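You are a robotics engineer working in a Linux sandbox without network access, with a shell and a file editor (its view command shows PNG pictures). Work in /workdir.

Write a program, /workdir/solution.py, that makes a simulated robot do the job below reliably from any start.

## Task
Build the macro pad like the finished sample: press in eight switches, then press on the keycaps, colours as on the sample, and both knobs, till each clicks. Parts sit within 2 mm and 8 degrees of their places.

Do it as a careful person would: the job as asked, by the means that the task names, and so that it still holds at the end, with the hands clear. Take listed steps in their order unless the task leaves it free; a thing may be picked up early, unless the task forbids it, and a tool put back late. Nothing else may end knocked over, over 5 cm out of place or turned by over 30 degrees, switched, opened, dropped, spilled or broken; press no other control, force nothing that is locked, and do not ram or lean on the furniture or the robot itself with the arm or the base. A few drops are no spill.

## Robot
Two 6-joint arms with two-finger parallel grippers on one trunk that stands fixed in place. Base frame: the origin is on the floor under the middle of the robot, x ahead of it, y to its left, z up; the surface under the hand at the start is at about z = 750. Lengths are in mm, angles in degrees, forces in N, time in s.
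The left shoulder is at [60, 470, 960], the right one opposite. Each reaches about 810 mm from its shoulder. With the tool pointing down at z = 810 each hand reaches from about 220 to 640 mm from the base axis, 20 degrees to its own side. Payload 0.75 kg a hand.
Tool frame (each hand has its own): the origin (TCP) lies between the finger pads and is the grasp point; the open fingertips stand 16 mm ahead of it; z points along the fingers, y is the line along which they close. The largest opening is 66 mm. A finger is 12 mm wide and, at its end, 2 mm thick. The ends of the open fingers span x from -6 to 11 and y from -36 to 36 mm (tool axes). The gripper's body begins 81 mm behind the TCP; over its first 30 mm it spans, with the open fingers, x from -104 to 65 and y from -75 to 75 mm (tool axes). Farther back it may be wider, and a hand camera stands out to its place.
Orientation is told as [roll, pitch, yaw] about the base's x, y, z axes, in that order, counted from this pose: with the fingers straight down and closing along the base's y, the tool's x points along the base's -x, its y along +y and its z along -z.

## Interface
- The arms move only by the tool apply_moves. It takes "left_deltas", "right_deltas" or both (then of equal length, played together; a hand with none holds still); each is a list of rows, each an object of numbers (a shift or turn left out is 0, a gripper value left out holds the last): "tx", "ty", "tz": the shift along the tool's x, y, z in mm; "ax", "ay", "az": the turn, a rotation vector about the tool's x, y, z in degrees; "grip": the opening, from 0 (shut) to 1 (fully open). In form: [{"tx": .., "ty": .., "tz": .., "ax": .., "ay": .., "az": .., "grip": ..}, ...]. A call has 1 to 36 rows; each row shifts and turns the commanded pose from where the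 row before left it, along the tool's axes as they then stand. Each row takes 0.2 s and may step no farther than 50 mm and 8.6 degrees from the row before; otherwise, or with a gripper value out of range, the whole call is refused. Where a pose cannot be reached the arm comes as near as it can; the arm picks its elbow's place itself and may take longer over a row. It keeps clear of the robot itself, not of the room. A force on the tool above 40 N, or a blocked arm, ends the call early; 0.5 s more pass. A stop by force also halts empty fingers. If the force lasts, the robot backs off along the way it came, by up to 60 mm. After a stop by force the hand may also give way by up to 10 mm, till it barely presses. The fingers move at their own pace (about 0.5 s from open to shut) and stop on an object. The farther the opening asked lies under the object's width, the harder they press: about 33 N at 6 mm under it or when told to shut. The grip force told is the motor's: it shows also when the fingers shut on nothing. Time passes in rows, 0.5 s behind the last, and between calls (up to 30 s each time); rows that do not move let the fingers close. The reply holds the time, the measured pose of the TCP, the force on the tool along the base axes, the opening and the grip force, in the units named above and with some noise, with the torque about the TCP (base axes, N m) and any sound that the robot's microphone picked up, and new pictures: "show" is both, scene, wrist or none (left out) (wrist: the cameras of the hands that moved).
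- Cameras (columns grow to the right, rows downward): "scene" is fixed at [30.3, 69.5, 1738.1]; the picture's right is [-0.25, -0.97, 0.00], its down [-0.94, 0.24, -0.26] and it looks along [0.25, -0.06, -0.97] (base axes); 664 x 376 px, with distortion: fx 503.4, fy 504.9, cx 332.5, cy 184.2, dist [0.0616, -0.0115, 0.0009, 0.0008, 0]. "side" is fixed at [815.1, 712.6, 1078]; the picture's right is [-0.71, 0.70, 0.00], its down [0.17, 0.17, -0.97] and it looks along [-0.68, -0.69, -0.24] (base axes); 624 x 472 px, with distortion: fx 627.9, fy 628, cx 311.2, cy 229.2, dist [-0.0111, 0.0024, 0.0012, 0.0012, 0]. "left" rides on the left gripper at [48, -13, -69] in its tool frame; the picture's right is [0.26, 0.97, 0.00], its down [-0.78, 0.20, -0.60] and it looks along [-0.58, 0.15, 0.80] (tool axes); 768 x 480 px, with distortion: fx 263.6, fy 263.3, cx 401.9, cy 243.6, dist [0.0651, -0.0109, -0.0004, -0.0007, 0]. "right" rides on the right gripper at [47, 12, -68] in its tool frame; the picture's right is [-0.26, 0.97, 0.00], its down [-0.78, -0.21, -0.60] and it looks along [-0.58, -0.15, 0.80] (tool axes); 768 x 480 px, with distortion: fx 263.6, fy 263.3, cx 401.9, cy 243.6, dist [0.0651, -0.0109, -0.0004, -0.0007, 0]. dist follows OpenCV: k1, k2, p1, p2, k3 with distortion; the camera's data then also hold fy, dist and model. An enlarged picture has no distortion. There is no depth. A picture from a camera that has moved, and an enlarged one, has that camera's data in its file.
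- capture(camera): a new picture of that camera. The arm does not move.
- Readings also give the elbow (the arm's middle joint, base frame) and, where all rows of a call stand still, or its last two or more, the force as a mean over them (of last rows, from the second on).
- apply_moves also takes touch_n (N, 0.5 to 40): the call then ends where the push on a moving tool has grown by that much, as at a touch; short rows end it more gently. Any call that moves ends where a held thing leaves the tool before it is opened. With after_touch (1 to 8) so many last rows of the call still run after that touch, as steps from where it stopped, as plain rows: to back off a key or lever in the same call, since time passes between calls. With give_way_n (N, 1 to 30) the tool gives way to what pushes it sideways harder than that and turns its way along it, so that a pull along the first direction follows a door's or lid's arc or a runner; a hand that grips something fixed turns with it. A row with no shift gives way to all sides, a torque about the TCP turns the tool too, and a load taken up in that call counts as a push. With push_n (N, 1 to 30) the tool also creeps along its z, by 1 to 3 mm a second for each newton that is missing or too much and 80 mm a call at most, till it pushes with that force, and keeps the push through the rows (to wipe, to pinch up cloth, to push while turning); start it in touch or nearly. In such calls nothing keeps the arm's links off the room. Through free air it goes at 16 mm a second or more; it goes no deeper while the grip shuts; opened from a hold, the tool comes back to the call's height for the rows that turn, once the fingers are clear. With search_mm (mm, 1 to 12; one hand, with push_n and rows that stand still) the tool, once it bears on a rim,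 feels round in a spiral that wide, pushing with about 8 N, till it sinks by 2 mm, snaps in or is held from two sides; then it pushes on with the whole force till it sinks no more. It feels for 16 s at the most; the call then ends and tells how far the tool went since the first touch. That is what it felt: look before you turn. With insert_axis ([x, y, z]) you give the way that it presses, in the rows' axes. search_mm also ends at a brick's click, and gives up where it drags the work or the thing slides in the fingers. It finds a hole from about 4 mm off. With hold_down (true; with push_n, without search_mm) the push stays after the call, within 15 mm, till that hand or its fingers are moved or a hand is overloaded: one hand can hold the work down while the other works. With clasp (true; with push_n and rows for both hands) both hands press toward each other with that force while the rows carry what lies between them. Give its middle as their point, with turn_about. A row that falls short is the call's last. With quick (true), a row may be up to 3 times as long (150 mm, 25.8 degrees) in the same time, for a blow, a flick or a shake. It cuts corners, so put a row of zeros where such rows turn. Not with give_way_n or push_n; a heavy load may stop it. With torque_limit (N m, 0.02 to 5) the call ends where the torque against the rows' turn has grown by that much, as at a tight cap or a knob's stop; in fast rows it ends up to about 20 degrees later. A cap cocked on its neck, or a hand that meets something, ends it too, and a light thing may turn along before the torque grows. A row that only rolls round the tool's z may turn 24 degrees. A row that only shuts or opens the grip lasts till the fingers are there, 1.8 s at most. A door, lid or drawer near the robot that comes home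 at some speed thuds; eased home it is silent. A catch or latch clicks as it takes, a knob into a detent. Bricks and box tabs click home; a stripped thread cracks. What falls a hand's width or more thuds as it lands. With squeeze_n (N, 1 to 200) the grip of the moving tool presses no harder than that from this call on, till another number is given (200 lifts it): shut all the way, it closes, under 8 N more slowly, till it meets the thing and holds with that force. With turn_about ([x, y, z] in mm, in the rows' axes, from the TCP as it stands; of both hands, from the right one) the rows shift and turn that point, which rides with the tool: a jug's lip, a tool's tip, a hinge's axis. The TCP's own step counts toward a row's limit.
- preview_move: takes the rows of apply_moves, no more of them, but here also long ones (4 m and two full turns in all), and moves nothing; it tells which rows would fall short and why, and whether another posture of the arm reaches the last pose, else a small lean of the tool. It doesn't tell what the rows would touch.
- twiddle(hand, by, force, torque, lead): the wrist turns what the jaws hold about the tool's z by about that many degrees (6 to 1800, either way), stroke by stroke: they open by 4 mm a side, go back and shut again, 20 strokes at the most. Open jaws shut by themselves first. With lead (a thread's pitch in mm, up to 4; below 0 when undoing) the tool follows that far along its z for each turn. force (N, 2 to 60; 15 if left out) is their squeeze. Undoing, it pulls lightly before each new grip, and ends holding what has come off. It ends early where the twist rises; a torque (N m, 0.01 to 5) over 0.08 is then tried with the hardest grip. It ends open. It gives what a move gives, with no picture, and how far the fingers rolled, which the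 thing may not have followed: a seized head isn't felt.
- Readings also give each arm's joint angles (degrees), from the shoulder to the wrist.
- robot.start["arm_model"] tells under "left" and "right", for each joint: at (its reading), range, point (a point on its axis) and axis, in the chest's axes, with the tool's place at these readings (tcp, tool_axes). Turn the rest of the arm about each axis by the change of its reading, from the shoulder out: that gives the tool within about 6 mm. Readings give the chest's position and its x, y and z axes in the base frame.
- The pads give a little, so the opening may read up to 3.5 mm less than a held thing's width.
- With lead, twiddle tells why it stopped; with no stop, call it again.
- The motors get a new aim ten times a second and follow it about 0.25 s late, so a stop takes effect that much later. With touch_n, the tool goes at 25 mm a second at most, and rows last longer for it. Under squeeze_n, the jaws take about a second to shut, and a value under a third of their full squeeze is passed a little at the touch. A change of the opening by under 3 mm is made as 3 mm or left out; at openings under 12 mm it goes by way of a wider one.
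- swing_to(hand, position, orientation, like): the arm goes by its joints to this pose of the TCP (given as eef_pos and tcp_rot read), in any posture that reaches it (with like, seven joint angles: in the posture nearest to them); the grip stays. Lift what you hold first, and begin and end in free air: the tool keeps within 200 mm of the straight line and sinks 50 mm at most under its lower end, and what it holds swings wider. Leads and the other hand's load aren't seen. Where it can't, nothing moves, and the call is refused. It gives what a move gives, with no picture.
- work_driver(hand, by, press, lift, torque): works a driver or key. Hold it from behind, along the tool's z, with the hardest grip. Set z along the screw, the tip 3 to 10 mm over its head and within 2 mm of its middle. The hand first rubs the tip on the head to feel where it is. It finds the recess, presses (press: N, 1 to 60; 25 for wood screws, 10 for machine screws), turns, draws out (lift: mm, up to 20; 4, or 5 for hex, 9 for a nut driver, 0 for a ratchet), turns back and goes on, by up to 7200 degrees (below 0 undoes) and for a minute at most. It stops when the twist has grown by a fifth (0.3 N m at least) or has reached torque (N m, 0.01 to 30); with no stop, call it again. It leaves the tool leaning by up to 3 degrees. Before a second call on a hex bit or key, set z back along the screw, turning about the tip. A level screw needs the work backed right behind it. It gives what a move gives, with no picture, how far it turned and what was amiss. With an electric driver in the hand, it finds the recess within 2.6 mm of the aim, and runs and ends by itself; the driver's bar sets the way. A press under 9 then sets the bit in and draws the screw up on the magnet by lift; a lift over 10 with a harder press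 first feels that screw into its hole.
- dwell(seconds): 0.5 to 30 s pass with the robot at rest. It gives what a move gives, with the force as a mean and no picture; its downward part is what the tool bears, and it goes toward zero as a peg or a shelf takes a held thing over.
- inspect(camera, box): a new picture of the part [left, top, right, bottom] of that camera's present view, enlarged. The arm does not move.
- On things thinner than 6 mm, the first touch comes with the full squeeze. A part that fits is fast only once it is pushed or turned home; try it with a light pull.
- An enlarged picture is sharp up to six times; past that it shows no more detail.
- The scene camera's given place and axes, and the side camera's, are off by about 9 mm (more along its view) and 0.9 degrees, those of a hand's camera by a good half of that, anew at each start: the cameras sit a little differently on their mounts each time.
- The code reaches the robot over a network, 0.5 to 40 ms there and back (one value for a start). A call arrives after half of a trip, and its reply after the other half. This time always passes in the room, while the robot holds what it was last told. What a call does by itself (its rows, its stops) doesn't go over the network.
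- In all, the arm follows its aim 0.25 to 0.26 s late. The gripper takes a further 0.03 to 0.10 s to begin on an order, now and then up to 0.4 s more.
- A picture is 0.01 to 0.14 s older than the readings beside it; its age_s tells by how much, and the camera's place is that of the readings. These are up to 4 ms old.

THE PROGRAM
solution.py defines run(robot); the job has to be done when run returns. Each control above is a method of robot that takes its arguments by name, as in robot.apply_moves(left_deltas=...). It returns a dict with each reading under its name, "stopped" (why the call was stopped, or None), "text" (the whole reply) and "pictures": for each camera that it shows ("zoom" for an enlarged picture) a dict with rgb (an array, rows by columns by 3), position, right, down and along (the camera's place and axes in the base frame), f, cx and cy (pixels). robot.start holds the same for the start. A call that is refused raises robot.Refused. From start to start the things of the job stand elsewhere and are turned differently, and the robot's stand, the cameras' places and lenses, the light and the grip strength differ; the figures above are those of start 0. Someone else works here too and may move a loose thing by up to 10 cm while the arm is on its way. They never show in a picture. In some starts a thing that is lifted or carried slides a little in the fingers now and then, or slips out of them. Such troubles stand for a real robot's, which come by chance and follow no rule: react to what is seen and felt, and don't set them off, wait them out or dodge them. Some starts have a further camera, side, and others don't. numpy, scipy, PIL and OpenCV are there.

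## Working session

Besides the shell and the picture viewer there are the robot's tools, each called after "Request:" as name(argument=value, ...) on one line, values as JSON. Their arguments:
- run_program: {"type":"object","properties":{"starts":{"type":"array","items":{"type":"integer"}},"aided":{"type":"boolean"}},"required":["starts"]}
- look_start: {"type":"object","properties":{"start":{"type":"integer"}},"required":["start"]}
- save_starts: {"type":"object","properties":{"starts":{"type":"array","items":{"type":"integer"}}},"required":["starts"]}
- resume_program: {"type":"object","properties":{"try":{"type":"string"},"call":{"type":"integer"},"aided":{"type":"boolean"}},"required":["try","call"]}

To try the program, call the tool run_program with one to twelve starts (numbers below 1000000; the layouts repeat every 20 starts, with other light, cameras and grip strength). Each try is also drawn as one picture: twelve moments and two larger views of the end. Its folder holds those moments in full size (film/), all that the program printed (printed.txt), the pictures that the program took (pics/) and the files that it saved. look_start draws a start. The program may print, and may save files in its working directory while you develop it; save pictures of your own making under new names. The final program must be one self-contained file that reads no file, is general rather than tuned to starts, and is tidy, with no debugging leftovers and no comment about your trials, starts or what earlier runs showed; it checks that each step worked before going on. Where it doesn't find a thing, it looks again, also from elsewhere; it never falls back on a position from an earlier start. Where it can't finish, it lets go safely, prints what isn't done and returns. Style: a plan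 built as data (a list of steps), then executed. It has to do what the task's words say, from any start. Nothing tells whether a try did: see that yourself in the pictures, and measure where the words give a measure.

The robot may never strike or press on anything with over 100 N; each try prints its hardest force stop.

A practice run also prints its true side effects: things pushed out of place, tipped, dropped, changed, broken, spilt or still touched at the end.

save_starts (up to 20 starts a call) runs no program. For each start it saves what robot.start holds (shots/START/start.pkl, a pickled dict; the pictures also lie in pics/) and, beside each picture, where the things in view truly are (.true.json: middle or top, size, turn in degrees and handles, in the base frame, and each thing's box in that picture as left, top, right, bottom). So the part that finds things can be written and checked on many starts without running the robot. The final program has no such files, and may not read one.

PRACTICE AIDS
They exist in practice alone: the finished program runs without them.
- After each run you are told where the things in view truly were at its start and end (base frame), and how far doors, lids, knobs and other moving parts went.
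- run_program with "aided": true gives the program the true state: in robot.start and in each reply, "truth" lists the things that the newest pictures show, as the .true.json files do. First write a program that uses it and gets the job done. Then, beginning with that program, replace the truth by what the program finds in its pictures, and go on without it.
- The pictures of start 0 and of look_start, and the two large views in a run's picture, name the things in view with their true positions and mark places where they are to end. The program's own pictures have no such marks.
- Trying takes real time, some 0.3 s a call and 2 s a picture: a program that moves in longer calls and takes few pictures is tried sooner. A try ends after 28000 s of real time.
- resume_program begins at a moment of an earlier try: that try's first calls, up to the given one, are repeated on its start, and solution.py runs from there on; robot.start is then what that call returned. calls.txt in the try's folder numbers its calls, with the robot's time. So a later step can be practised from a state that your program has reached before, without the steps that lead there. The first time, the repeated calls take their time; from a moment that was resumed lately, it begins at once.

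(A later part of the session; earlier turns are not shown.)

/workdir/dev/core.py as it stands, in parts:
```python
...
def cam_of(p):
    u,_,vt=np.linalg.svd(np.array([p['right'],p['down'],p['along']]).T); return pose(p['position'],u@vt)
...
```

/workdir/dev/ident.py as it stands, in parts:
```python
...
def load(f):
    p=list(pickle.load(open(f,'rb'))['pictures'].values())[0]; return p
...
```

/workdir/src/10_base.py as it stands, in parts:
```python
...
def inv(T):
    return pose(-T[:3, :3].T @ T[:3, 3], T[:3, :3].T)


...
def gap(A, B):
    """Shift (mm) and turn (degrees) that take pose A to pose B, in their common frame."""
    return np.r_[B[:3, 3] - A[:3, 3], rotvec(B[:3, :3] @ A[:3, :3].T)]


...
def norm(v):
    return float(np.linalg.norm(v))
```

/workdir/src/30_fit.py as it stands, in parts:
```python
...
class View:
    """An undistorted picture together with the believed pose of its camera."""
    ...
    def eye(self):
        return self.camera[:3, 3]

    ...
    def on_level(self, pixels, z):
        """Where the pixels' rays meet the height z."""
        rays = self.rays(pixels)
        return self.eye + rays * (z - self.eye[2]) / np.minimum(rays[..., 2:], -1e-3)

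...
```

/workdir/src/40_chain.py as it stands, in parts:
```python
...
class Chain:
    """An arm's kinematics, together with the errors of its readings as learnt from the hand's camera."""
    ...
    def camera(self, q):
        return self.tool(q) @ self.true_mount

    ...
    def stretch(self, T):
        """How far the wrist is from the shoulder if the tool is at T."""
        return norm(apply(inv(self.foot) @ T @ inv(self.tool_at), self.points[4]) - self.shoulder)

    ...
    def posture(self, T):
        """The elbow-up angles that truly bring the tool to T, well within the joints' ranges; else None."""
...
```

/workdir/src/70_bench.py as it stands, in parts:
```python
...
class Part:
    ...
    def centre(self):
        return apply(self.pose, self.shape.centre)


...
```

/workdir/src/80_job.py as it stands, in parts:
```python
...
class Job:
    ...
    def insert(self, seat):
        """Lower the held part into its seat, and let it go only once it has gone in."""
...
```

```bash
cd /workdir && grep -v "snap cal" runs/026_start13/log.txt | head -120 | cut -c1-150
```

```text
   resync right 0.0 travel
   resync left 3.3 travel
  snap 1 cal case 0.75 v1.00 [468.3  64.6 773.6] yaw -91 tilt 4 misfit 0.2
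  snap 2 cal sample 0.63 v1.00 [ 457.3 -107.   768.2] yaw -95 tilt 2 misfit 0.5
   resync left 7.9 travel
  snap 3 cal sample 0.60 v0.91 [ 454.4 -105.8  766.4] yaw -91 tilt 0 misfit 1.3
  snap 4 cal case 0.63 v0.89 [468.2  41.4 767.2] yaw -87 tilt 0 misfit 1.4
  snap 5 cal case 0.50 v0.97 [468.6  43.7 767.8] yaw -87 tilt 1 misfit 2.2
  snap 6 cal case 0.75 v0.94 [471.1  41.2 768.1] yaw -88 tilt 0 misfit 2.3
  snap 7 cal case 0.71 v0.93 [470.2  41.7 767.3] yaw -87 tilt 0 misfit 2.4
  snap 8 cal fingers 0.89 v1.00 [448.7  37.6 881.2] yaw -136 tilt 170 misfit 2.3
calibrated left t 20.6 n 8 misfit 2.3 [ 0.01  0.23 -1.19  2.63 -2.39  3.39  1.55  0.11  6.78  0.34  0.43  0.01]
  snap 9 cal sample 0.68 v1.00 [455.4 -94.6 777.6] yaw -90 tilt 3 misfit 0.1
  snap 10 cal case 0.72 v0.97 [443.2  61.6 765.5] yaw -86 tilt 0 misfit 0.6
   resync right 30.4 travel
  snap 11 cal case 0.72 v0.95 [444.8  60.  766.1] yaw -86 tilt 0 misfit 0.7
  snap 12 cal sample 0.67 v0.87 [446.  -86.2 767.9] yaw -90 tilt 1 misfit 1.0
  snap 13 cal sample 0.63 v0.92 [446.7 -86.9 767.4] yaw -89 tilt 1 misfit 3.1
  snap 14 cal sample 0.72 v0.88 [446.6 -87.8 768.3] yaw -89 tilt 0 misfit 3.4
  snap 15 cal sample 0.72 v0.89 [446.5 -87.1 768. ] yaw -89 tilt 0 misfit 3.5
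  snap 16 cal fingers 0.73 v1.00 [456.3 -92.3 884. ] yaw 135 tilt 172 misfit 3.6
calibrated right t 43.5 n 8 misfit 3.6 [-0.02 -0.11 -0.22  2.83  0.64 -0.31 -3.61  4.03 13.11  0.27 -0.23  0.08]
pads {'case': '[462.1  50.8 768. ] yaw -86 tilt 0', 'sample': '[453.  -96.3 768. ] yaw -90 tilt 0'} frame [-7.65  2.74  0.    0.    0.    0.83]
colours [[-1.0, -0.07000000029802322], [0.25999999046325684, -0.9599999785423279], [0.07999999821186066, -0.17000000178813934], [0.9900000095367432, -
scan [ 625 -270] 330 15 False t 50.1 loose 0
scan [ 455 -270] 330 15 False t 53.0 loose 0
scan [ 285 -270] 330 15 False t 55.8 loose 2
scan [285   0] 330 15 False t 61.1 loose 3
scan [455   0] 330 15 False t 63.6 loose 10
scan [625   0] 330 15 False t 67.4 loose 10
scan [625 270] 330 15 False t 71.0 loose 10
scan [455 270] 330 15 False t 79.1 loose 10
scan [285 270] 330 15 False t 83.7 loose 11
   resync left 83.7 travel
scan [285 540] 330 15 False t 88.5 loose 15
scan [455 540] 330 15 False t 92.3 loose 15
scan [625 540] 330 15 False t 94.1 loose 15
scan [462. 166. 762.] 180 -15 True t 96.3 loose 15
  snap 17 spots [462. 166. 760.]
  snap 18 id knob 0.78 v1.00 [505. 237. 750.] t0 at [507. 241. 759.] fl 750.0
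  snap 19 id switch 0.69 v1.00 [464. 170. 752.] t0 at [463. 170. 759.] fl 750.0
  snap 20 id switch 0.08 v1.00 [504. 100. 753.] t6 at [514.  95. 759.] fl 750.0
  snap 21 id switch 0.20 v1.00 [478. 230. 763.] t136 at [483. 223. 759.] fl 750.0
  snap 22 id switch 0.27 v1.00 [442. 197. 760.] t92 at [441. 177. 759.] fl 750.0
  snap 23 id switch 0.45 v1.00 [483. 112. 780.] t96 at [495. 115. 777.] fl 768.0
  snap 24 id switch 0.45 v1.00 [482. 112. 784.] t96 at [495. 115. 777.] fl 778.0
scan [ 482. -241.  754.] 180 -15 True t 105.4 loose 17
   resync right 115.6 travel
  snap 25 spots [ 482. -241.  760.]
  snap 26 id knob 0.07 v0.71 [ 526. -149.  749.] t3 at [ 527. -153.  759.] fl 750.0
  snap 27 id cap 0.33 v1.00 [ 479. -245.  754.] t5 at [ 478. -249.  759.] fl 750.0
  snap 28 id cap 0.35 v1.00 [ 474. -177.  754.] t3 at [ 479. -177.  759.] fl 750.0
  snap 29 id switch 0.43 v1.00 [ 506. -310.  751.] t101 at [ 495. -304.  759.] fl 750.0
  snap 30 id switch 0.57 v0.41 [ 520. -341.  761.] t131 at [ 515. -334.  759.] fl 750.0
  snap 31 id switch 0.28 v1.00 [ 455. -210.  760.] t85 at [ 464. -207.  759.] fl 750.0
  snap 32 id switch 0.38 v1.00 [ 491. -150.  780.] t78 at [ 491. -153.  777.] fl 768.0
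  snap 33 id switch 0.45 v1.00 [ 488. -154.  790.] t78 at [ 491. -153.  777.] fl 778.0
scan [ 580 -400] 300 -20 True t 119.0 loose 17
  snap 34 spots [ 580. -400.  760.]
  snap 35 id switch 0.46 v1.00 [ 577. -441.  758.] t82 at [ 571. -438.  759.] fl 750.0
  snap 36 id switch 0.42 v1.00 [ 579. -499.  758.] t111 at [ 573. -510.  759.] fl 750.0
  snap 37 id switch 0.44 v1.00 [ 574. -465.  761.] t140 at [ 571. -475.  759.] fl 750.0
  snap 38 id switch 0.32 v0.73 [ 652. -300.  766.] t177 at [ 651. -292.  759.] fl 750.0
  snap 39 id switch 0.15 v1.00 [ 608. -259.  758.] t101 at [ 610. -261.  759.] fl 750.0
scan [ 410 -400] 300 -20 True t 133.2 loose 17
  snap 40 spots [ 410. -400.  760.]
  snap 41 id cap 0.41 v1.00 [ 480. -251.  755.] t11 at [ 480. -250.  759.] fl 750.0
  snap 42 id switch 0.28 v1.00 [ 471. -254.  764.] t141 at [ 464. -258.  759.] fl 750.0
  snap 43 id switch 0.48 v1.00 [ 496. -433.  767.] t108 at [ 494. -437.  759.] fl 750.0
  snap 44 id switch 0.38 v1.00 [ 496. -514.  753.] t109 at [ 495. -508.  759.] fl 750.0
  snap 45 id switch 0.31 v1.00 [ 374. -297.  760.] t82 at [ 373. -296.  759.] fl 750.0
  snap 46 id switch 0.54 v1.00 [ 454. -404.  765.] t102 at [ 452. -404.  759.] fl 750.0
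  snap 47 id switch 0.36 v1.00 [ 506. -553.  757.] t111 at [ 490. -557.  759.] fl 750.0
  snap 48 id switch 0.42 v1.00 [ 470. -472.  765.] t105 at [ 472. -474.  759.] fl 750.0
scan [ 240 -400] 300 -20 True t 142.7 loose 17
  snap 49 spots [ 240. -400.  760.]
  snap 50 id switch 0.43 v1.00 [ 338. -403.  759.] t105 at [ 333. -403.  759.] fl 750.0
  snap 51 id switch 0.26 v1.00 [ 170. -548.  758.] t97 at [ 174. -555.  759.] fl 750.0
  snap 52 id switch 0.29 v1.00 [ 180. -514.  757.] t83 at [ 170. -518.  759.] fl 750.0
scan [ 240 -130] 300 -20 True t 157.7 loose 17
  snap 53 spots [ 240. -130.  760.]
  snap 54 id cap 0.76 v1.00 [ 367. -246.  751.] t1 at [ 353. -242.  759.] fl 750.0
scan [ 410 -130] 300 -20 True t 164.7 loose 17
  snap 55 spots [ 410. -130.  760.]
  snap 56 id cap 0.36 v1.00 [ 481. -253.  756.] t13 at [ 480. -257.  759.] fl 750.0
  snap 57 id cap 0.39 v1.00 [ 477. -172.  759.] t8 at [ 485. -172.  759.] fl 750.0
  snap 58 id switch 0.41 v1.00 [ 447. -168.  759.] t109 at [ 451. -170.  759.] fl 750.0
  snap 59 id switch 0.28 v1.00 [ 371. -273.  762.] t153 at [ 366. -271.  759.] fl 750.0
  snap 60 id switch 0.47 v1.00 [416.  14. 759.] t80 at [413.  10. 759.] fl 750.0
  snap 61 id cap 0.48 v1.00 [483.  34. 775.] t1 at [486.  38. 777.] fl 768.0
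  snap 62 id cap 0.48 v1.00 [482.  33. 777.] t0 at [486.  38. 777.] fl 778.0
  snap 63 id switch 0.60 v1.00 [437.  37. 770.] t176 at [433.  31. 777.] fl 768.0
  snap 64 id cap 0.49 v1.00 [432.  29. 777.] t0 at [433.  31. 777.] fl 778.0
  snap 65 id switch 0.26 v1.00 [434.   2. 779.] t104 at [439.   2. 777.] fl 768.0
  snap 66 id switch 0.16 v1.00 [435.  -1. 781.] t5 at [439.   2. 777.] fl 778.0
  snap 67 id switch 0.34 v0.73 [486.  -1. 774.] t80 at [485.   4. 777.] fl 768.0
  snap 68 id switch 0.11 v0.93 [487.   3. 778.] t6 at [485.   4. 777.] fl 778.0
  snap 69 id switch 0.26 v1.00 [ 414. -157.  777.] t79 at [ 408. -155.  777.] fl 768.0
  snap 70 id switch 0.34 v1.00 [ 411. -142.  785.] t79 at [ 408. -155.  777.] fl 778.0
  snap 71 id switch 0.47 v1.00 [414.  -5. 774.] t80 at [425. -10. 777.] fl 768.0
  snap 72 id cap 0.37 v1.00 [427.  -9. 783.] t24 at [425. -10. 777.] fl 778.0
  snap 73 id cap 0.47 v1.00 [459.  35. 781.] t19 at [460.  36. 777.] fl 768.0
  snap 74 id cap 0.47 v1.00 [459.  34. 782.] t19 at [460.  36. 777.] fl 778.0
scan [ 580 -130] 300 -20 True t 167.0 loose 18
  snap 75 spots [ 580. -130.  760.]
  snap 76 id switch 0.44 v0.68 [581.  33. 762.] t115 at [582.  38. 759.] fl 750.0
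  snap 77 id switch 0.34 v1.00 [593.  24. 767.] t167 at [585.  18. 759.] fl 750.0
  snap 78 id switch 0.36 v1.00 [ 493. -179.  757.] t75 at [ 487. -172.  759.] fl 750.0
  snap 79 id switch 0.37 v1.00 [613.  24. 758.] t74 at [602.  22. 759.] fl 750.0
  snap 80 id switch 0.26 v1.00 [682. -99. 757.] t102 at [ 665. -105.  759.] fl 750.0
  snap 81 id switch 0.26 v1.00 [632. -88. 758.] t83 at [624. -78. 759.] fl 750.0
  snap 82 id switch 0.24 v1.00 [ 692. -122.  763.] t137 at [ 679. -124.  759.] fl 750.0
  snap 83 id switch 0.29 v1.00 [ 687. -191.  761.] t111 at [ 673. -185.  759.] fl 750.0
  snap 84 id switch 0.27 v1.00 [ 697. -206.  754.] t73 at [ 690. -215.  759.] fl 750.0
  snap 85 id switch 0.28 v1.00 [658. -78. 762.] t104 at [667. -69. 759.] fl 750.0
scan [580 140] 300 -20 True t 199.0 loose 18
   resync right 199.0 travel
  snap 86 spots [580. 140. 760.]
  snap 87 id cap 0.47 v1.00 [657. 254. 758.] t19 at [665. 256. 759.] fl 750.0
  snap 88 id switch 0.41 v1.00 [659. 238. 765.] t173 at [665. 241. 759.] fl 750.0
```

View /workdir/runs/026_start13/film.png

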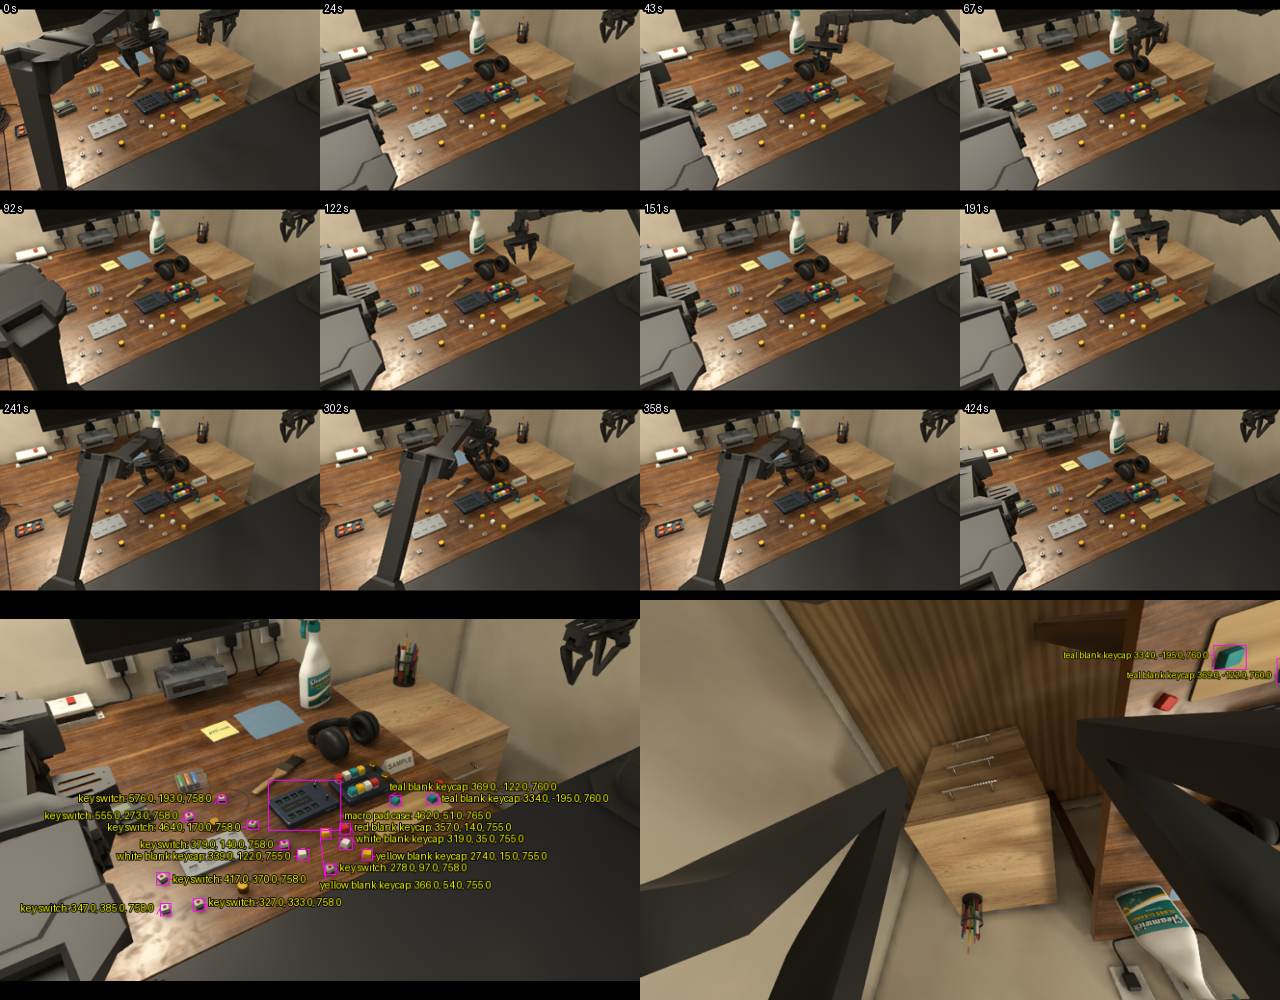

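```bash
cd /workdir && awk '$0 ~ /./' runs/026_start13/calls.txt | sed -n 60,110p | cut -c1-140; ls runs/026_start13/pics | head -20; ls runs/026_start13/pics | wc -l
```

```text
60 55.8 s inspect
61 55.9 s inspect
62 56.2 s inspect
63 56.7 s inspect
64 57.4 s inspect
65 57.9 s inspect
66 58.4 s inspect
67 58.9 s inspect
68 61.1 s apply_moves
69 61.2 s inspect
70 61.2 s inspect
71 63.6 s apply_moves
72 63.6 s inspect
73 63.7 s inspect
74 64.0 s inspect
75 64.2 s inspect
76 64.4 s inspect
77 64.7 s inspect
78 65.0 s inspect
79 65.2 s inspect
80 65.5 s inspect
81 67.4 s apply_moves
82 67.5 s inspect
83 67.5 s inspect
84 68.4 s inspect
85 69.0 s inspect
86 71.0 s apply_moves
87 71.1 s inspect
88 71.2 s inspect
89 71.7 s inspect
90 72.0 s inspect
91 76.0 s apply_moves
92 79.1 s apply_moves
93 79.1 s inspect
94 79.2 s inspect
95 79.8 s inspect
96 80.1 s inspect
97 80.7 s inspect
98 80.9 s inspect
99 81.2 s inspect
100 81.4 s inspect
101 81.9 s inspect
102 83.7 s apply_moves
103 83.7 s inspect
104 83.8 s inspect
105 84.5 s inspect
106 84.7 s inspect
107 85.0 s inspect
108 85.2 s inspect
109 85.5 s inspect
110 85.7 s inspect
000_left.json
000_left.png
000_right.json
000_right.png
000_scene.json
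000_scene.png
000_side.json
000_side.png
006_zoom.json
006_zoom.png
007_zoom.json
007_zoom.png
008_zoom.json
008_zoom.png
010_zoom.json
010_zoom.png
011_zoom.json
011_zoom.png
012_zoom.json
012_zoom.png
490
```

```bash
cd /workdir && python3 - <<'E'
import cv2,numpy as np
ims=[cv2.imread(f'runs/026_start13/pics/{n:03d}_zoom.png') for n in (82,87,93,103)]
print([i.shape for i in ims])
cv2.imwrite('dev/o.png',np.vstack([np.hstack(ims[:2]),np.hstack(ims[2:])]))
E
```

```text
[ WARN:0@0.046] global loadsave.cpp:275 findDecoder imread_('runs/026_start13/pics/103_zoom.png'): can't open/read file: check file path/integrity
Traceback (most recent call last):
  File "<stdin>", line 3, in <module>
AttributeError: 'NoneType' object has no attribute 'shape'
```

View /workdir/dev/o.png

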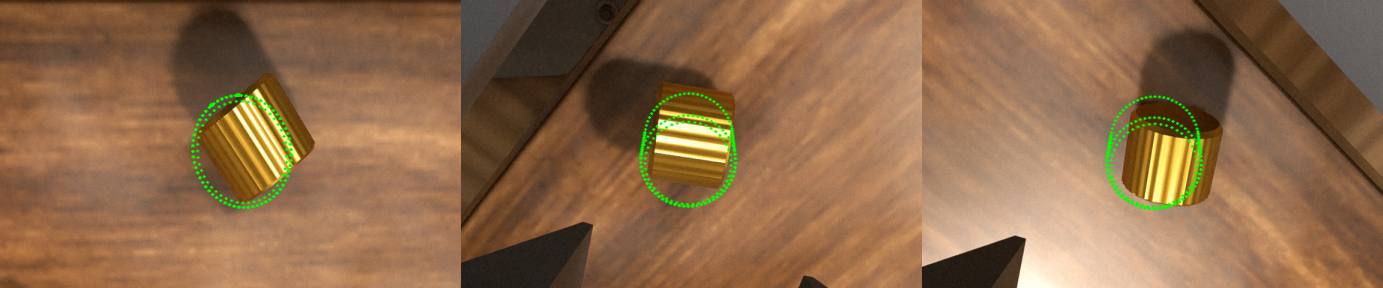

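```bash
cd /workdir && ls runs/026_start13/pics | grep png | sed -n 50,85p | tr '\n' ' '; python3 - <<'E'
import cv2,numpy as np,json,glob
sel=[]
for f in sorted(glob.glob('runs/026_start13/pics/*zoom.json'))[:110]:
    j=json.load(open(f)); 
    if j['f']<900: sel.append(f); print(f[-13:],round(j['f']),np.round(j['position']),end='; ')
E
```

```text
083_zoom.png 084_zoom.png 085_zoom.png 086_zoom.png 087_zoom.png 088_zoom.png 089_zoom.png 090_zoom.png 093_zoom.png 094_zoom.png 095_zoom.png 096_zoom.png 098_zoom.png 099_zoom.png 100_zoom.png 101_zoom.png 105_zoom.png 106_zoom.png 107_zoom.png 108_zoom.png 109_zoom.png 110_zoom.png 111_zoom.png 113_zoom.png 114_zoom.png 116_zoom.png 117_zoom.png 118_zoom.png 119_zoom.png 120_zoom.png 121_zoom.png 122_zoom.png 123_zoom.png 127_zoom.png 128_zoom.png 129_zoom.png 006_zoom.json 275 [ 349.   58. 1072.]; 008_zoom.json 872 [ 349.   58. 1072.]; 010_zoom.json 275 [ 282.  -37. 1024.]; 011_zoom.json 733 [ 282.  -37. 1024.]; 012_zoom.json 850 [ 282.  -37. 1024.]; 016_zoom.json 529 [365.  28. 959.]; 018_zoom.json 448 [432. 100. 965.]; 020_zoom.json 430 [420. 143. 954.]; 023_zoom.json 614 [414.  56. 949.]; 025_zoom.json 350 [409.   6. 941.]; 026_zoom.json 797 [409.   6. 941.]; 030_zoom.json 275 [ 347.  -58. 1070.]; 036_zoom.json 275 [ 282.   41. 1025.]; 037_zoom.json 872 [ 282.   41. 1025.]; 038_zoom.json 539 [ 282.   41. 1025.]; 041_zoom.json 522 [367. -40. 971.]; 044_zoom.json 435 [ 464. -170.  963.]; 046_zoom.json 440 [ 352. -140.  953.]; 048_zoom.json 561 [405. -76. 953.]; 051_zoom.json 354 [444. -60. 953.]; 052_zoom.json 797 [444. -61. 953.]; 054_zoom.json 538 [394. -79. 961.]; 056_zoom.json 442 [ 375. -145.  953.]; 059_zoom.json 408 [ 450. -128.  973.]; 061_zoom.json 551 [ 512. -275. 1074.]; 069_zoom.json 581 [ 405. -247. 1093.];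 079_zoom.json 586 [ 226. -239. 1094.]; 082_zoom.json 579 [ 193.   13. 1083.]; 093_zoom.json 554 [ 324.  -38. 1063.]; 098_zoom.json 535 [ 442.  -72. 1033.]; 105_zoom.json 566 [ 524.  282. 1080.]; 116_zoom.json 576 [ 416.  257. 1086.]; 127_zoom.json 581 [ 243.  252. 1095.]; 135_zoom.json 594 [ 247.  556. 1096.]; 137_zoom.json 590 [ 420.  549. 1096.]; 142_zoom.json 563 [ 524.  535. 1080.]; 156_zoom.json 347 [446. 131. 941.]; 167_zoom.json 341 [ 456. -198.  937.]; 
```

```bash
cd /workdir && python3 - <<'E'
import cv2,numpy as np
ims=[cv2.imread(f'runs/026_start13/pics/{n:03d}_zoom.png') for n in (98,105,116,127)]
print([i.shape for i in ims])
cv2.imwrite('dev/o.png',np.vstack([np.hstack(ims[:2]),np.hstack(ims[2:])]))
E
```

```text
[(480, 768, 3), (480, 768, 3), (480, 768, 3), (480, 768, 3)]
```

View /workdir/dev/o.png

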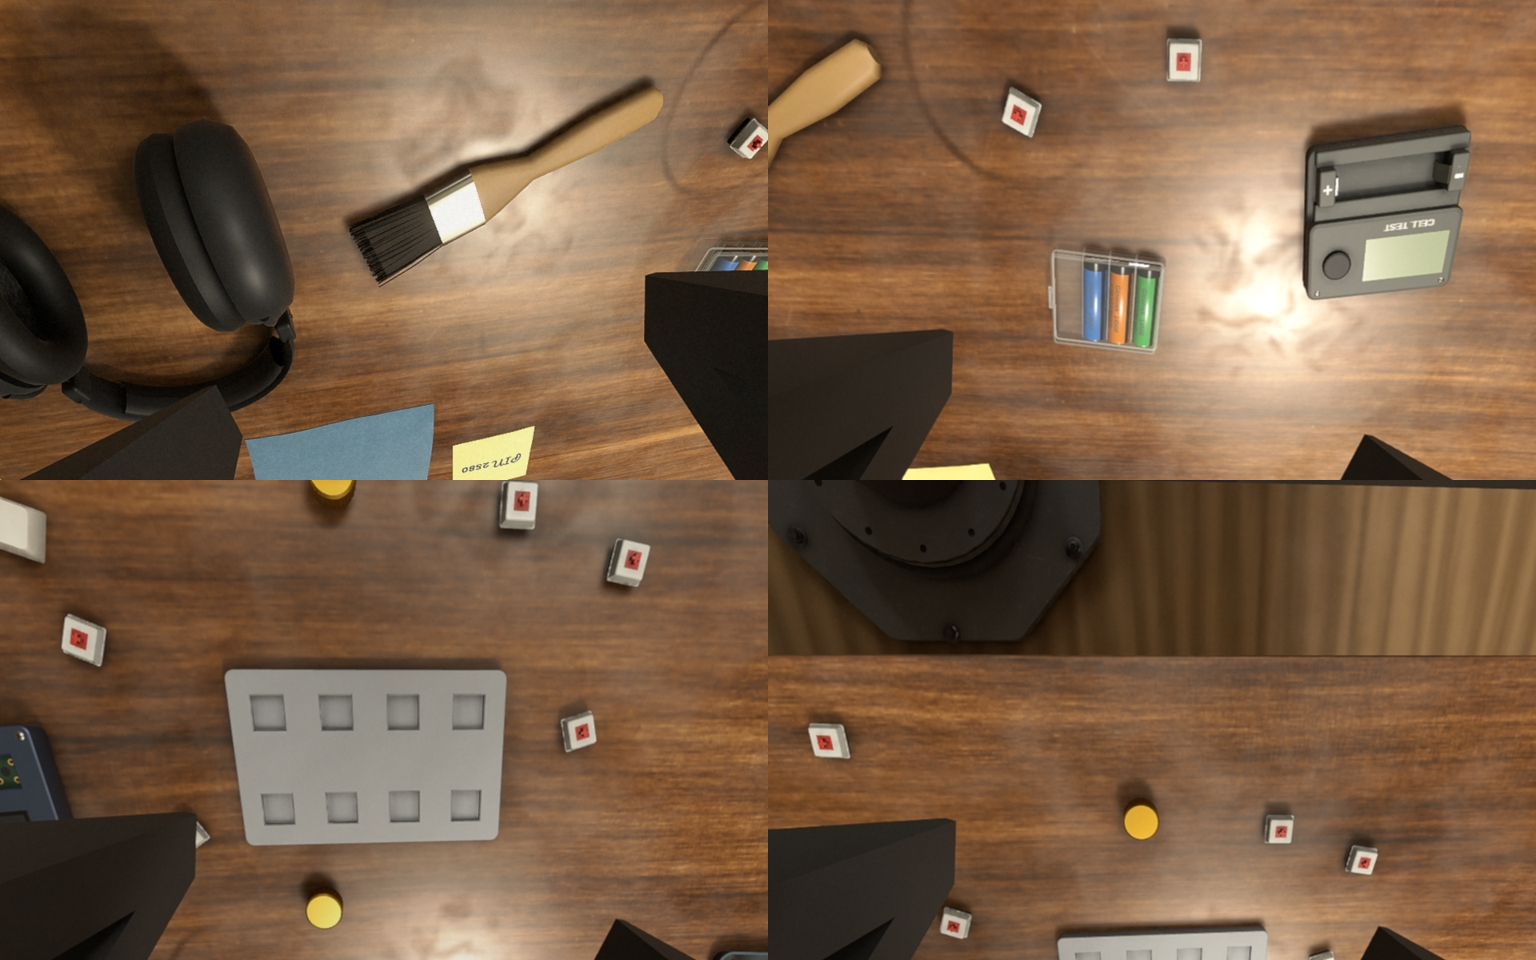

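```bash
cd /workdir && python3 - <<'E'
import cv2,numpy as np,json
ns=[106,107,108,109,110,111,113,114,117,118,119,120,121,122,123,128]
ims=[cv2.resize(cv2.imread(f'runs/026_start13/pics/{n:03d}_zoom.png'),None,fx=.45,fy=.45,interpolation=cv2.INTER_AREA) for n in ns]
for n,im in zip(ns,ims):
    j=json.load(open(f'runs/026_start13/pics/{n:03d}_zoom.json')); cv2.putText(im,f"{n} {np.round(j['position'],1)}",(3,14),0,.45,(255,255,0))
cv2.imwrite('dev/o.png',np.vstack([np.hstack(ims[i:i+4]) for i in range(0,16,4)]))
for n in [105,106,107,116,117,118]:
    j=json.load(open(f'runs/026_start13/pics/{n:03d}_zoom.json')); print(n,{k:j[k] for k in j if k in('position','along','age_s')})
E
```

```text
105 {'position': [524.2, 282.0, 1080.3], 'along': [0.6193, -0.0035, -0.7852], 'age_s': 0.045}
106 {'position': [524.5, 281.7, 1082.0], 'along': [0.6245, -0.0053, -0.7811], 'age_s': 0.035}
107 {'position': [524.7, 281.4, 1082.2], 'along': [0.626, -0.0063, -0.7798], 'age_s': 0.034}
116 {'position': [415.9, 256.9, 1086.4], 'along': [0.4589, 0.076, -0.8853], 'age_s': 0.028}
117 {'position': [415.6, 257.1, 1085.7], 'along': [0.4568, 0.0774, -0.8863], 'age_s': 0.051}
118 {'position': [415.7, 256.7, 1086.8], 'along': [0.4596, 0.0756, -0.8849], 'age_s': 0.047}
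```

View /workdir/dev/o.png

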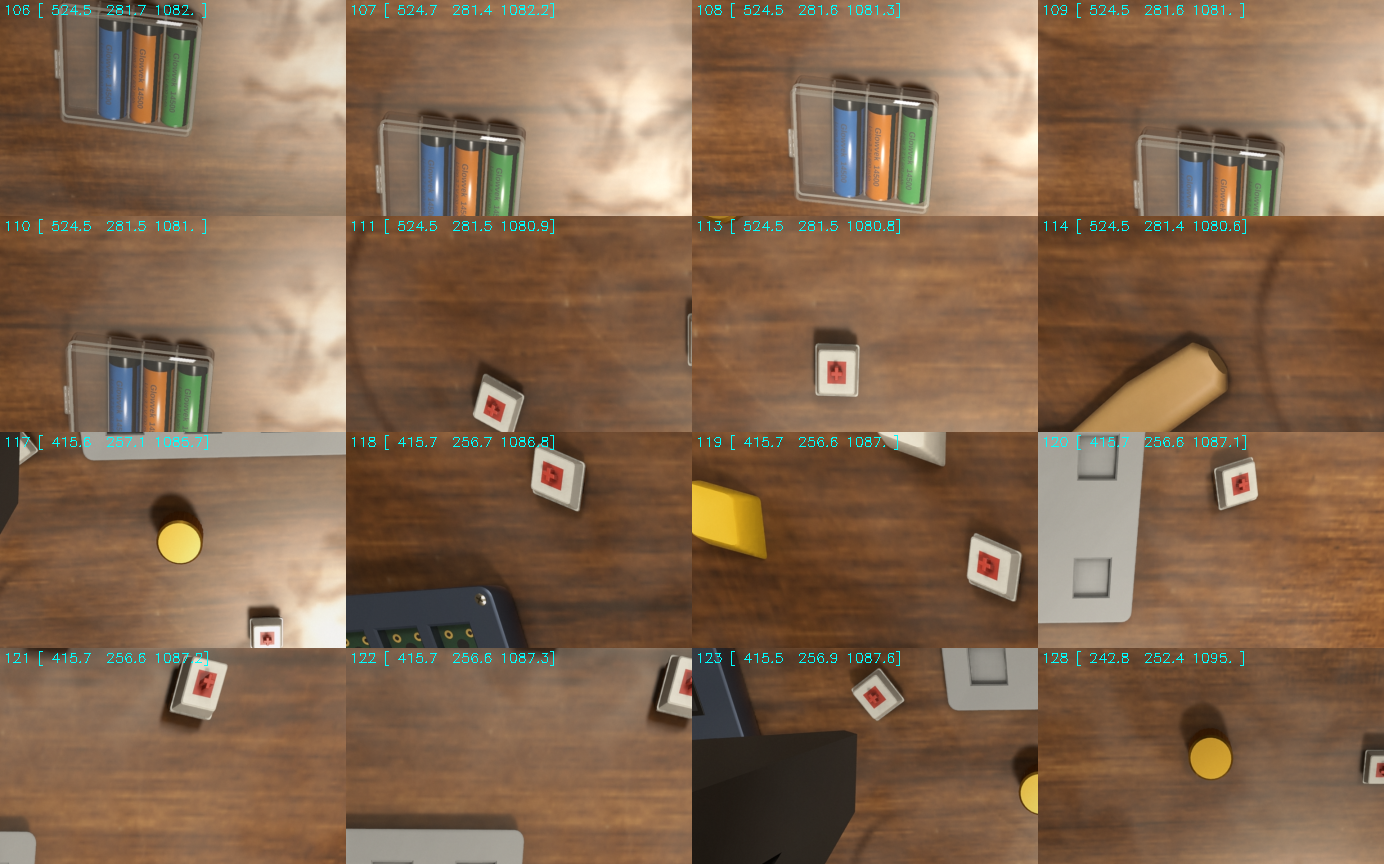

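```bash
cd /workdir && cat > /tmp/r.py <<'E'
import sys; sys.path.insert(0,'dev')
from core import *
import json
def V(n):
    j=json.load(open(f'runs/026_start13/pics/{n:03d}_zoom.json')); j['rgb']=cv2.imread(f'runs/026_start13/pics/{n:03d}_zoom.png')[...,::-1].copy()
    return View(j,cam_of(j))
for n,px in ((105,(415,60)),(113,((836-692)/.45,(371-216)/.45)),(105,(253,113)),(111,((494-346)/.45,(407-216)/.45)),(116,(324,430)),(117,(180/.45,(541-432)/.45)),(116,(81,158)),(118,((552-346)/.45,(476-432)/.45)),(119,((988-692)/.45,(567-432)/.45)),(116,(581,251)),(120,((1240-1038)/.45,(484-432)/.45))):
    print(n,V(n).on_level(px,761).round(1))
st=pickle.load(open('shots/13/start.pkl','rb'))
c=Chain(st,'left')
for n in (105,106,107,113,116,117,118,123):
    v=V(n); T=v.camera@inv(c.mount); q=c.posture(T); print(n,q,c.stretch(T))
E
python3 /tmp/r.py; grep -n "inspect\|apply" runs/026_start13/calls.txt | sed -n 78,100p | tr '\n' ';'
```

```text
105 [526.9 300.1 761. ]
113 [549.9 289.8 761. ]
105 [541.7 224.2 761. ]
111 [565.3 208.  761. ]
116 [526.6 232.2 761. ]
117 [523.8 234.1 761. ]
116 [383.6 143.1 761. ]
118 [365.1 160.3 761. ]
119 [365.3 160.3 761. ]
116 [443.4 383.2 761. ]
120 [422.1 393.6 761. ]
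105 None 601.1044387904269
106 None 601.4536499957838
107 None 601.570459610991
113 None 601.380638738406
116 [ 28.84  26.04  63.63  -2.52 102.33   9.73] 543.5829146406355
117 [ 28.84  26.04  63.8   -2.54 102.32   9.73] 543.1639540099179
118 [ 28.88  26.    63.6   -2.54 102.35   9.74] 543.6462651518688
123 [ 28.87  25.89  63.61  -2.54 102.35   9.74] 543.6211212982319
82:82 67.5 s inspect;83:83 67.5 s inspect;84:84 68.4 s inspect;85:85 69.0 s inspect;86:86 71.0 s apply_moves;87:87 71.1 s inspect;88:88 71.2 s inspect;89:89 71.7 s inspect;90:90 72.0 s inspect;91:91 76.0 s apply_moves;92:92 79.1 s apply_moves;93:93 79.1 s inspect;94:94 79.2 s inspect;95:95 79.8 s inspect;96:96 80.1 s inspect;97:97 80.7 s inspect;98:98 80.9 s inspect;99:99 81.2 s inspect;100:100 81.4 s inspect;101:101 81.9 s inspect;102:102 83.7 s apply_moves;103:103 83.7 s inspect;104:104 83.8 s inspect;
```

```bash
cd /workdir && cat > dev/settle.py <<'E'
import sys; sys.path.insert(0,'dev')
from core import *
import json
def V(f):
    j=json.load(open(f)); j['rgb']=cv2.imread(f[:-4]+'png')[...,::-1].copy()
    return View(j,cam_of(j)),j
def off(a,b):
    # shift of b against a in degrees, in b's picture
    K=lambda v:np.array([[v.f,0,v.centre[0]],[0,v.f,v.centre[1]],[0,0,1]])
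    if a.f>b.f*1.05: 
        r=off(b,a); return None if r is None else (-r[0],r[1])
    s=min(1,a.f/b.f); g=lambda v:cv2.cvtColor(v.rgb,cv2.COLOR_RGB2GRAY)
    B=cv2.resize(g(b),None,fx=s,fy=s,interpolation=cv2.INTER_AREA); Kb=np.diag([s,s,1])@K(b); m=int(a.f*.1)
    Kb[:2,2]+=m
    H=Kb@b.camera[:3,:3].T@a.camera[:3,:3]@np.linalg.inv(K(a))
    A=cv2.warpPerspective(g(a),H,(B.shape[1]+2*m,B.shape[0]+2*m),borderMode=cv2.BORDER_REPLICATE)
    hp=lambda x:x.astype(np.float32)-cv2.GaussianBlur(x.astype(np.float32),(0,0),5)
    h,w=B.shape; c=8
    r=cv2.matchTemplate(hp(A),hp(B)[c:-c,c:-c],cv2.TM_CCOEFF_NORMED); _,v,_,l=cv2.minMaxLoc(r)
    return np.degrees((np.array(l)-m-c)/Kb[0,0]),v
for run in sys.argv[1:]:
    fs=sorted(glob.glob(f'runs/{run}/pics/*zoom.json'))[:150]; first=None; line=''
    for f in fs:
        v,j=V(f)
        if first is None or norm(v.eye-first.eye)>3.5 or norm(gap(v.camera,first.camera)[3:])>1.5:
            if '|' in line: print(line)
            first=v; line=f'{f[-13:-10]} {v.eye.round()} age{j["age_s"]}'; k=0
        else:
            k+=1
            if k<5:
                d,sc=off(first,v); line+=f' | {d[0]:.1f} {d[1]:.1f} ({sc:.1f}) r{norm(gap(v.camera,first.camera)[3:]):.2f}'
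E
python3 dev/settle.py 026_start13 026_start4 026_start1
```

```text
006 [ 349.   58. 1072.] age0.028 | 0.0 0.0 (0.9) r0.02 | 0.0 0.0 (0.9) r0.02
010 [ 282.  -37. 1024.] age0.033 | 0.0 0.0 (1.0) r0.08 | 0.0 0.0 (0.9) r0.08
025 [409.   6. 941.] age0.028 | 0.0 0.0 (1.0) r0.01
030 [ 347.  -58. 1070.] age0.047 | 0.0 0.0 (0.9) r0.02 | 0.0 0.0 (0.9) r0.03 | 0.0 0.0 (0.9) r0.03
036 [ 282.   41. 1025.] age0.05 | 0.2 0.0 (0.9) r0.24 | 0.2 0.0 (0.9) r0.25
051 [444. -60. 953.] age0.039 | 0.0 0.0 (1.0) r0.06
061 [ 512. -275. 1074.] age0.053 | 0.0 0.0 (0.9) r0.01 | 0.0 0.0 (0.9) r0.01 | 0.0 0.0 (1.0) r0.01 | 0.0 0.0 (1.0) r0.01
069 [ 405. -247. 1093.] age0.053 | 0.0 0.0 (0.9) r0.06 | 0.0 -0.2 (0.9) r0.13 | -0.1 -0.1 (0.9) r0.14 | 0.0 -0.1 (0.6) r0.15
079 [ 226. -239. 1094.] age0.025 | 0.0 0.0 (0.9) r0.02
082 [ 193.   13. 1083.] age0.047 | 0.1 0.0 (0.9) r0.01 | 0.1 0.0 (0.9) r0.01 | 0.1 0.0 (1.0) r0.01 | 0.1 0.0 (1.0) r0.02
093 [ 324.  -38. 1063.] age0.037 | 0.0 0.0 (0.9) r0.01 | 0.0 0.1 (0.9) r0.03 | -0.1 0.1 (0.9) r0.04
098 [ 442.  -72. 1033.] age0.037 | 0.0 0.1 (0.9) r0.03 | 0.0 0.1 (0.9) r0.06 | 0.0 0.1 (0.9) r0.07
105 [ 524.  282. 1080.] age0.045 | 0.1 -0.4 (1.0) r0.41 | 1.4 -5.0 (0.9) r0.54 | 1.5 -5.4 (0.8) r0.27 | 1.6 -5.4 (0.8) r0.24
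116 [ 416.  257. 1086.] age0.028 | -0.2 0.4 (0.8) r0.17 | -2.9 5.2 (0.8) r0.06 | -2.9 5.2 (0.7) r0.09 | -2.0 4.6 (0.8) r0.11
127 [ 243.  252. 1095.] age0.022 | 0.0 -0.1 (0.9) r0.02 | 0.1 -0.1 (1.0) r0.05 | 0.1 -0.1 (1.0) r0.04 | 0.1 -0.1 (0.5) r0.04
137 [ 420.  549. 1096.] age0.038 | 0.0 0.0 (0.6) r0.01 | 0.0 0.0 (0.6) r0.02 | 0.0 0.0 (0.6) r0.02
142 [ 524.  535. 1080.] age0.039 | 0.0 0.1 (0.8) r0.06 | 0.0 0.3 (0.9) r0.11 | 0.0 0.3 (0.9) r0.15 | 0.0 0.3 (1.0) r0.16
156 [446. 131. 941.] age0.045 | 0.0 0.0 (1.0) r0.00 | 0.0 0.0 (1.0) r0.01 | 0.0 0.0 (0.9) r0.03 | 0.0 -0.2 (0.9) r0.08
167 [ 456. -198.  937.] age0.04 | 0.0 0.0 (1.0) r0.00 | 0.0 0.0 (1.0) r0.01 | 0.0 0.0 (0.9) r0.03 | 0.0 0.0 (0.9) r0.03
178 [ 554. -341. 1058.] age0.053 | 0.0 0.0 (0.9) r0.02 | 0.0 0.0 (0.9) r0.03 | 0.0 0.0 (0.9) r0.04 | -0.2 0.0 (0.9) r0.05
186 [ 382. -340. 1060.] age0.03 | 0.0 0.0 (0.9) r0.01 | 0.0 -0.2 (1.0) r0.03 | 0.0 -0.2 (0.9) r0.05 | 0.0 -0.2 (0.9) r0.07
199 [ 208. -339. 1060.] age0.033 | 0.0 0.0 (0.9) r0.01 | 0.0 0.0 (0.9) r0.03 | 0.0 0.0 (0.9) r0.05 | 0.0 -0.2 (0.9) r0.06
206 [ 187.  -42. 1052.] age0.054 | 0.0 0.0 (1.0) r0.01
006 [ 347.   56. 1068.] age0.029 | 0.0 0.0 (0.9) r0.01 | 0.0 0.0 (0.9) r0.00 | 0.0 0.0 (0.9) r0.01
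021 [374.  96. 937.] age0.049 | 0.0 0.0 (0.9) r0.01
026 [ 347.  -58. 1071.] age0.042 | 0.0 0.0 (1.0) r0.02 | 0.0 0.0 (0.9) r0.02
042 [390. -26. 938.] age0.049 | 0.0 0.0 (1.0) r0.00
056 [ 530. -278. 1066.] age0.018 | -0.1 0.0 (0.9) r0.08 | -0.1 0.0 (0.9) r0.12 | 0.0 0.0 (0.9) r0.15
062 [ 420. -254. 1075.] age0.048 | 0.0 -0.1 (0.8) r0.01 | 0.0 -0.2 (1.0) r0.02 | -0.1 0.0 (0.9) r0.01
067 [ 242. -246. 1080.] age0.031 | 0.0 -0.1 (0.9) r0.02 | 0.0 -0.1 (0.9) r0.04 | 0.0 -0.1 (0.9) r0.04
073 [ 212.    6. 1070.] age0.04 | 0.0 0.0 (1.0) r0.00 | 0.0 0.0 (1.0) r0.01 | 0.0 0.0 (0.9) r0.01 | 0.0 0.0 (0.9) r0.02
083 [ 344.  -43. 1054.] age0.044 | 0.0 0.1 (0.8) r0.09 | 0.1 0.2 (0.7) r0.12 | 0.1 0.2 (0.8) r0.15 | 0.1 0.2 (0.6) r0.17
093 [ 444.  -92. 1000.] age0.033 | 0.0 0.0 (0.9) r0.01 | 0.0 -0.1 (0.9) r0.01 | -0.1 0.0 (0.9) r0.01 | 0.0 0.0 (0.9) r0.01
101 [ 524.  285. 1070.] age0.043 | 0.0 0.0 (0.9) r0.02 | -0.1 0.0 (0.9) r0.05 | -0.1 0.0 (0.9) r0.06 | -0.1 0.0 (0.9) r0.08
109 [ 416.  259. 1083.] age0.043 | 0.0 -0.1 (0.8) r0.02 | 0.0 -0.1 (0.8) r0.02 | 0.0 -0.1 (0.9) r0.02 | 0.0 -0.1 (0.9) r0.02
117 [ 238.  252. 1087.] age0.028 | 0.0 -0.1 (0.9) r0.01 | 0.0 -0.1 (0.9) r0.01 | 0.1 -0.1 (0.8) r0.01 | 0.0 0.0 (0.9) r0.01
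132 [375. 241. 888.] age0.027 | -0.0 -0.0 (0.9) r0.00
146 [370. 240. 882.] age0.034 | 0.0 0.0 (0.9) r0.01
163 [325. 431. 958.] age0.023 | 0.0 0.0 (0.9) r0.01
171 [279. 351. 840.] age0.034 | 0.9 0.2 (0.2) r0.79
177 [405. 135. 881.] age0.047 | -0.0 -0.0 (0.9) r0.01 | -5.0 -1.7 (0.2) r1.27 | -0.8 0.8 (0.2) r1.27
211 [303. 237. 838.] age0.048 | 0.3 1.2 (0.4) r1.13 | -0.1 0.6 (0.6) r0.45
218 [373. 206. 887.] age0.049 | -0.0 -0.0 (0.9) r0.00
232 [378. 202. 886.] age0.041 | 0.0 0.0 (0.9) r0.01
254 [377. 184. 887.] age0.023 | -0.0 -0.0 (0.9) r0.02
264 [380. 183. 883.] age0.03 | 0.0 0.0 (0.9) r0.01
286 [425. 246. 884.] age0.036 | -0.0 -0.0 (0.9) r0.02
298 [428. 243. 886.] age0.05 | 0.0 0.0 (0.9) r0.01
317 [452. 148. 887.] age0.032 | -0.0 -0.0 (0.9) r0.01
331 [460. 149. 890.] age0.044 | 0.0 0.0 (0.9) r0.02
350 [458. 144. 897.] age0.049 | -0.0 -0.0 (0.9) r0.01
361 [458. 120. 882.] age0.03 | 0.0 0.0 (0.9) r0.01
385 [515.  70. 851.] age0.024 | 0.6 0.8 (0.6) r0.56
392 [457. 134. 897.] age0.048 | -0.0 -0.0 (0.9) r0.01
406 [457. 102. 880.] age0.019 | 0.0 0.0 (0.9) r0.03
444 [402. 158. 887.] age0.019 | -0.0 -0.0 (0.9) r0.01
006 [ 346.   56. 1070.] age0.127 | 0.0 0.0 (0.9) r0.01
009 [ 272.  -43. 1034.] age0.104 | 0.0 0.0 (0.9) r0.02 | 0.0 0.0 (0.9) r0.02
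024 [434.   7. 949.] age0.135 | 0.0 0.0 (1.0) r0.01
029 [ 346.  -57. 1070.] age0.12 | 0.0 0.0 (0.9) r0.01 | 0.0 0.0 (0.9) r0.02 | 0.0 0.0 (0.9) r0.03 | 0.0 0.0 (0.9) r0.04
036 [ 280.   44. 1020.] age0.11 | 0.2 0.0 (0.9) r0.03 | 0.2 0.0 (0.9) r0.03
041 [ 377. -247. 1067.] age0.135 | 0.0 -0.2 (0.9) r0.08 | -0.2 -0.2 (0.9) r0.09
046 [ 226.   -0. 1058.] age0.132 | 0.0 0.0 (0.9) r0.01 | 0.0 0.0 (1.0) r0.01
060 [ 500. -127.  944.] age0.133 | 0.0 0.0 (0.9) r0.05
073 [ 516. -290. 1066.] age0.124 | 0.0 0.0 (1.0) r0.01 | 0.0 0.0 (1.0) r0.01 | 0.0 0.0 (0.8) r0.02 | 0.0 0.0 (0.8) r0.03
084 [ 407. -261. 1083.] age0.121 | 0.0 -0.1 (0.9) r0.01 | 0.0 -0.2 (0.9) r0.02 | 0.0 -0.2 (1.0) r0.03 | 0.0 -0.2 (1.0) r0.04
093 [ 230. -254. 1084.] age0.128 | 0.0 -0.1 (0.9) r0.01 | 0.0 -0.1 (0.8) r0.02
098 [ 206.   -4. 1073.] age0.132 | 0.1 0.0 (0.8) r0.08 | 0.3 0.1 (0.8) r0.10 | 0.3 0.1 (0.5) r0.11 | 0.1 0.1 (0.7) r0.12
108 [ 336.  -54. 1052.] age0.122 | 0.0 0.1 (0.9) r0.01 | 0.0 0.1 (0.9) r0.01 | 0.0 0.1 (1.0) r0.01 | 0.0 0.1 (0.9) r0.01
116 [ 432. -103.  998.] age0.105 | 0.0 0.1 (0.9) r0.00 | 0.1 0.1 (0.9) r0.01 | 0.1 0.1 (0.9) r0.02 | 0.1 0.1 (0.9) r0.03
124 [ 510.  281. 1084.] age0.132 | 0.0 0.0 (1.0) r0.00 | -0.1 0.1 (0.8) r0.07 | 0.0 0.1 (0.9) r0.10 | -0.1 0.1 (0.9) r0.12
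138 [ 402.  250. 1100.] age0.126 | 0.0 0.0 (0.9) r0.14 | 0.1 -0.3 (0.9) r0.21 | 0.0 -0.3 (0.9) r0.21 | 0.0 -0.4 (0.4) r0.21
144 [ 224.  241. 1101.] age0.12 | 0.0 -0.1 (0.9) r0.02 | 0.1 -0.1 (0.2) r0.03
149 [ 234.  554. 1102.] age0.106 | 0.1 -0.1 (0.9) r0.03
154 [ 543.  544. 1094.] age0.109 | 0.0 0.0 (0.9) r0.02 | 0.0 0.2 (0.9) r0.07 | 0.0 0.2 (0.9) r0.09 | -0.1 0.2 (0.7) r0.11
168 [295. 102. 941.] age0.121 | 0.0 0.0 (1.0) r0.01
179 [494.  56. 892.] age0.119 | -0.0 -0.0 (1.0) r0.01
191 [491.  45. 883.] age0.105 | 0.0 0.0 (1.0) r0.01
216 [492.  36. 895.] age0.124 | -0.0 -0.0 (1.0) r0.00
228 [494.  44. 890.] age0.128 | 0.0 0.0 (1.0) r0.01
248 [493.  19. 893.] age0.133 | -0.0 -0.0 (1.0) r0.00
258 [492.  25. 891.] age0.119 | 0.0 0.0 (1.0) r0.03
279 [494.  21. 902.] age0.13 | -0.0 -0.0 (0.9) r0.02
289 [491.  27. 899.] age0.107 | 0.0 0.0 (1.0) r0.03
331 [551.  90. 904.] age0.111 | -0.0 -0.0 (0.9) r0.01
```

```bash
cd /workdir && cat > solution.py <<'E'
import time
def run(robot):
    print(robot.start["text"])
    for i in range(16):
        p = robot.inspect(camera="left", box=[234,140,534,328])
        z = p["pictures"]["zoom"]
        print(i, z["position"], z["along"], z.get("age_s"))
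        time.sleep(0.05)
    print(robot.dwell(seconds=0.5)["text"])
E
```

```text
(no output)
```

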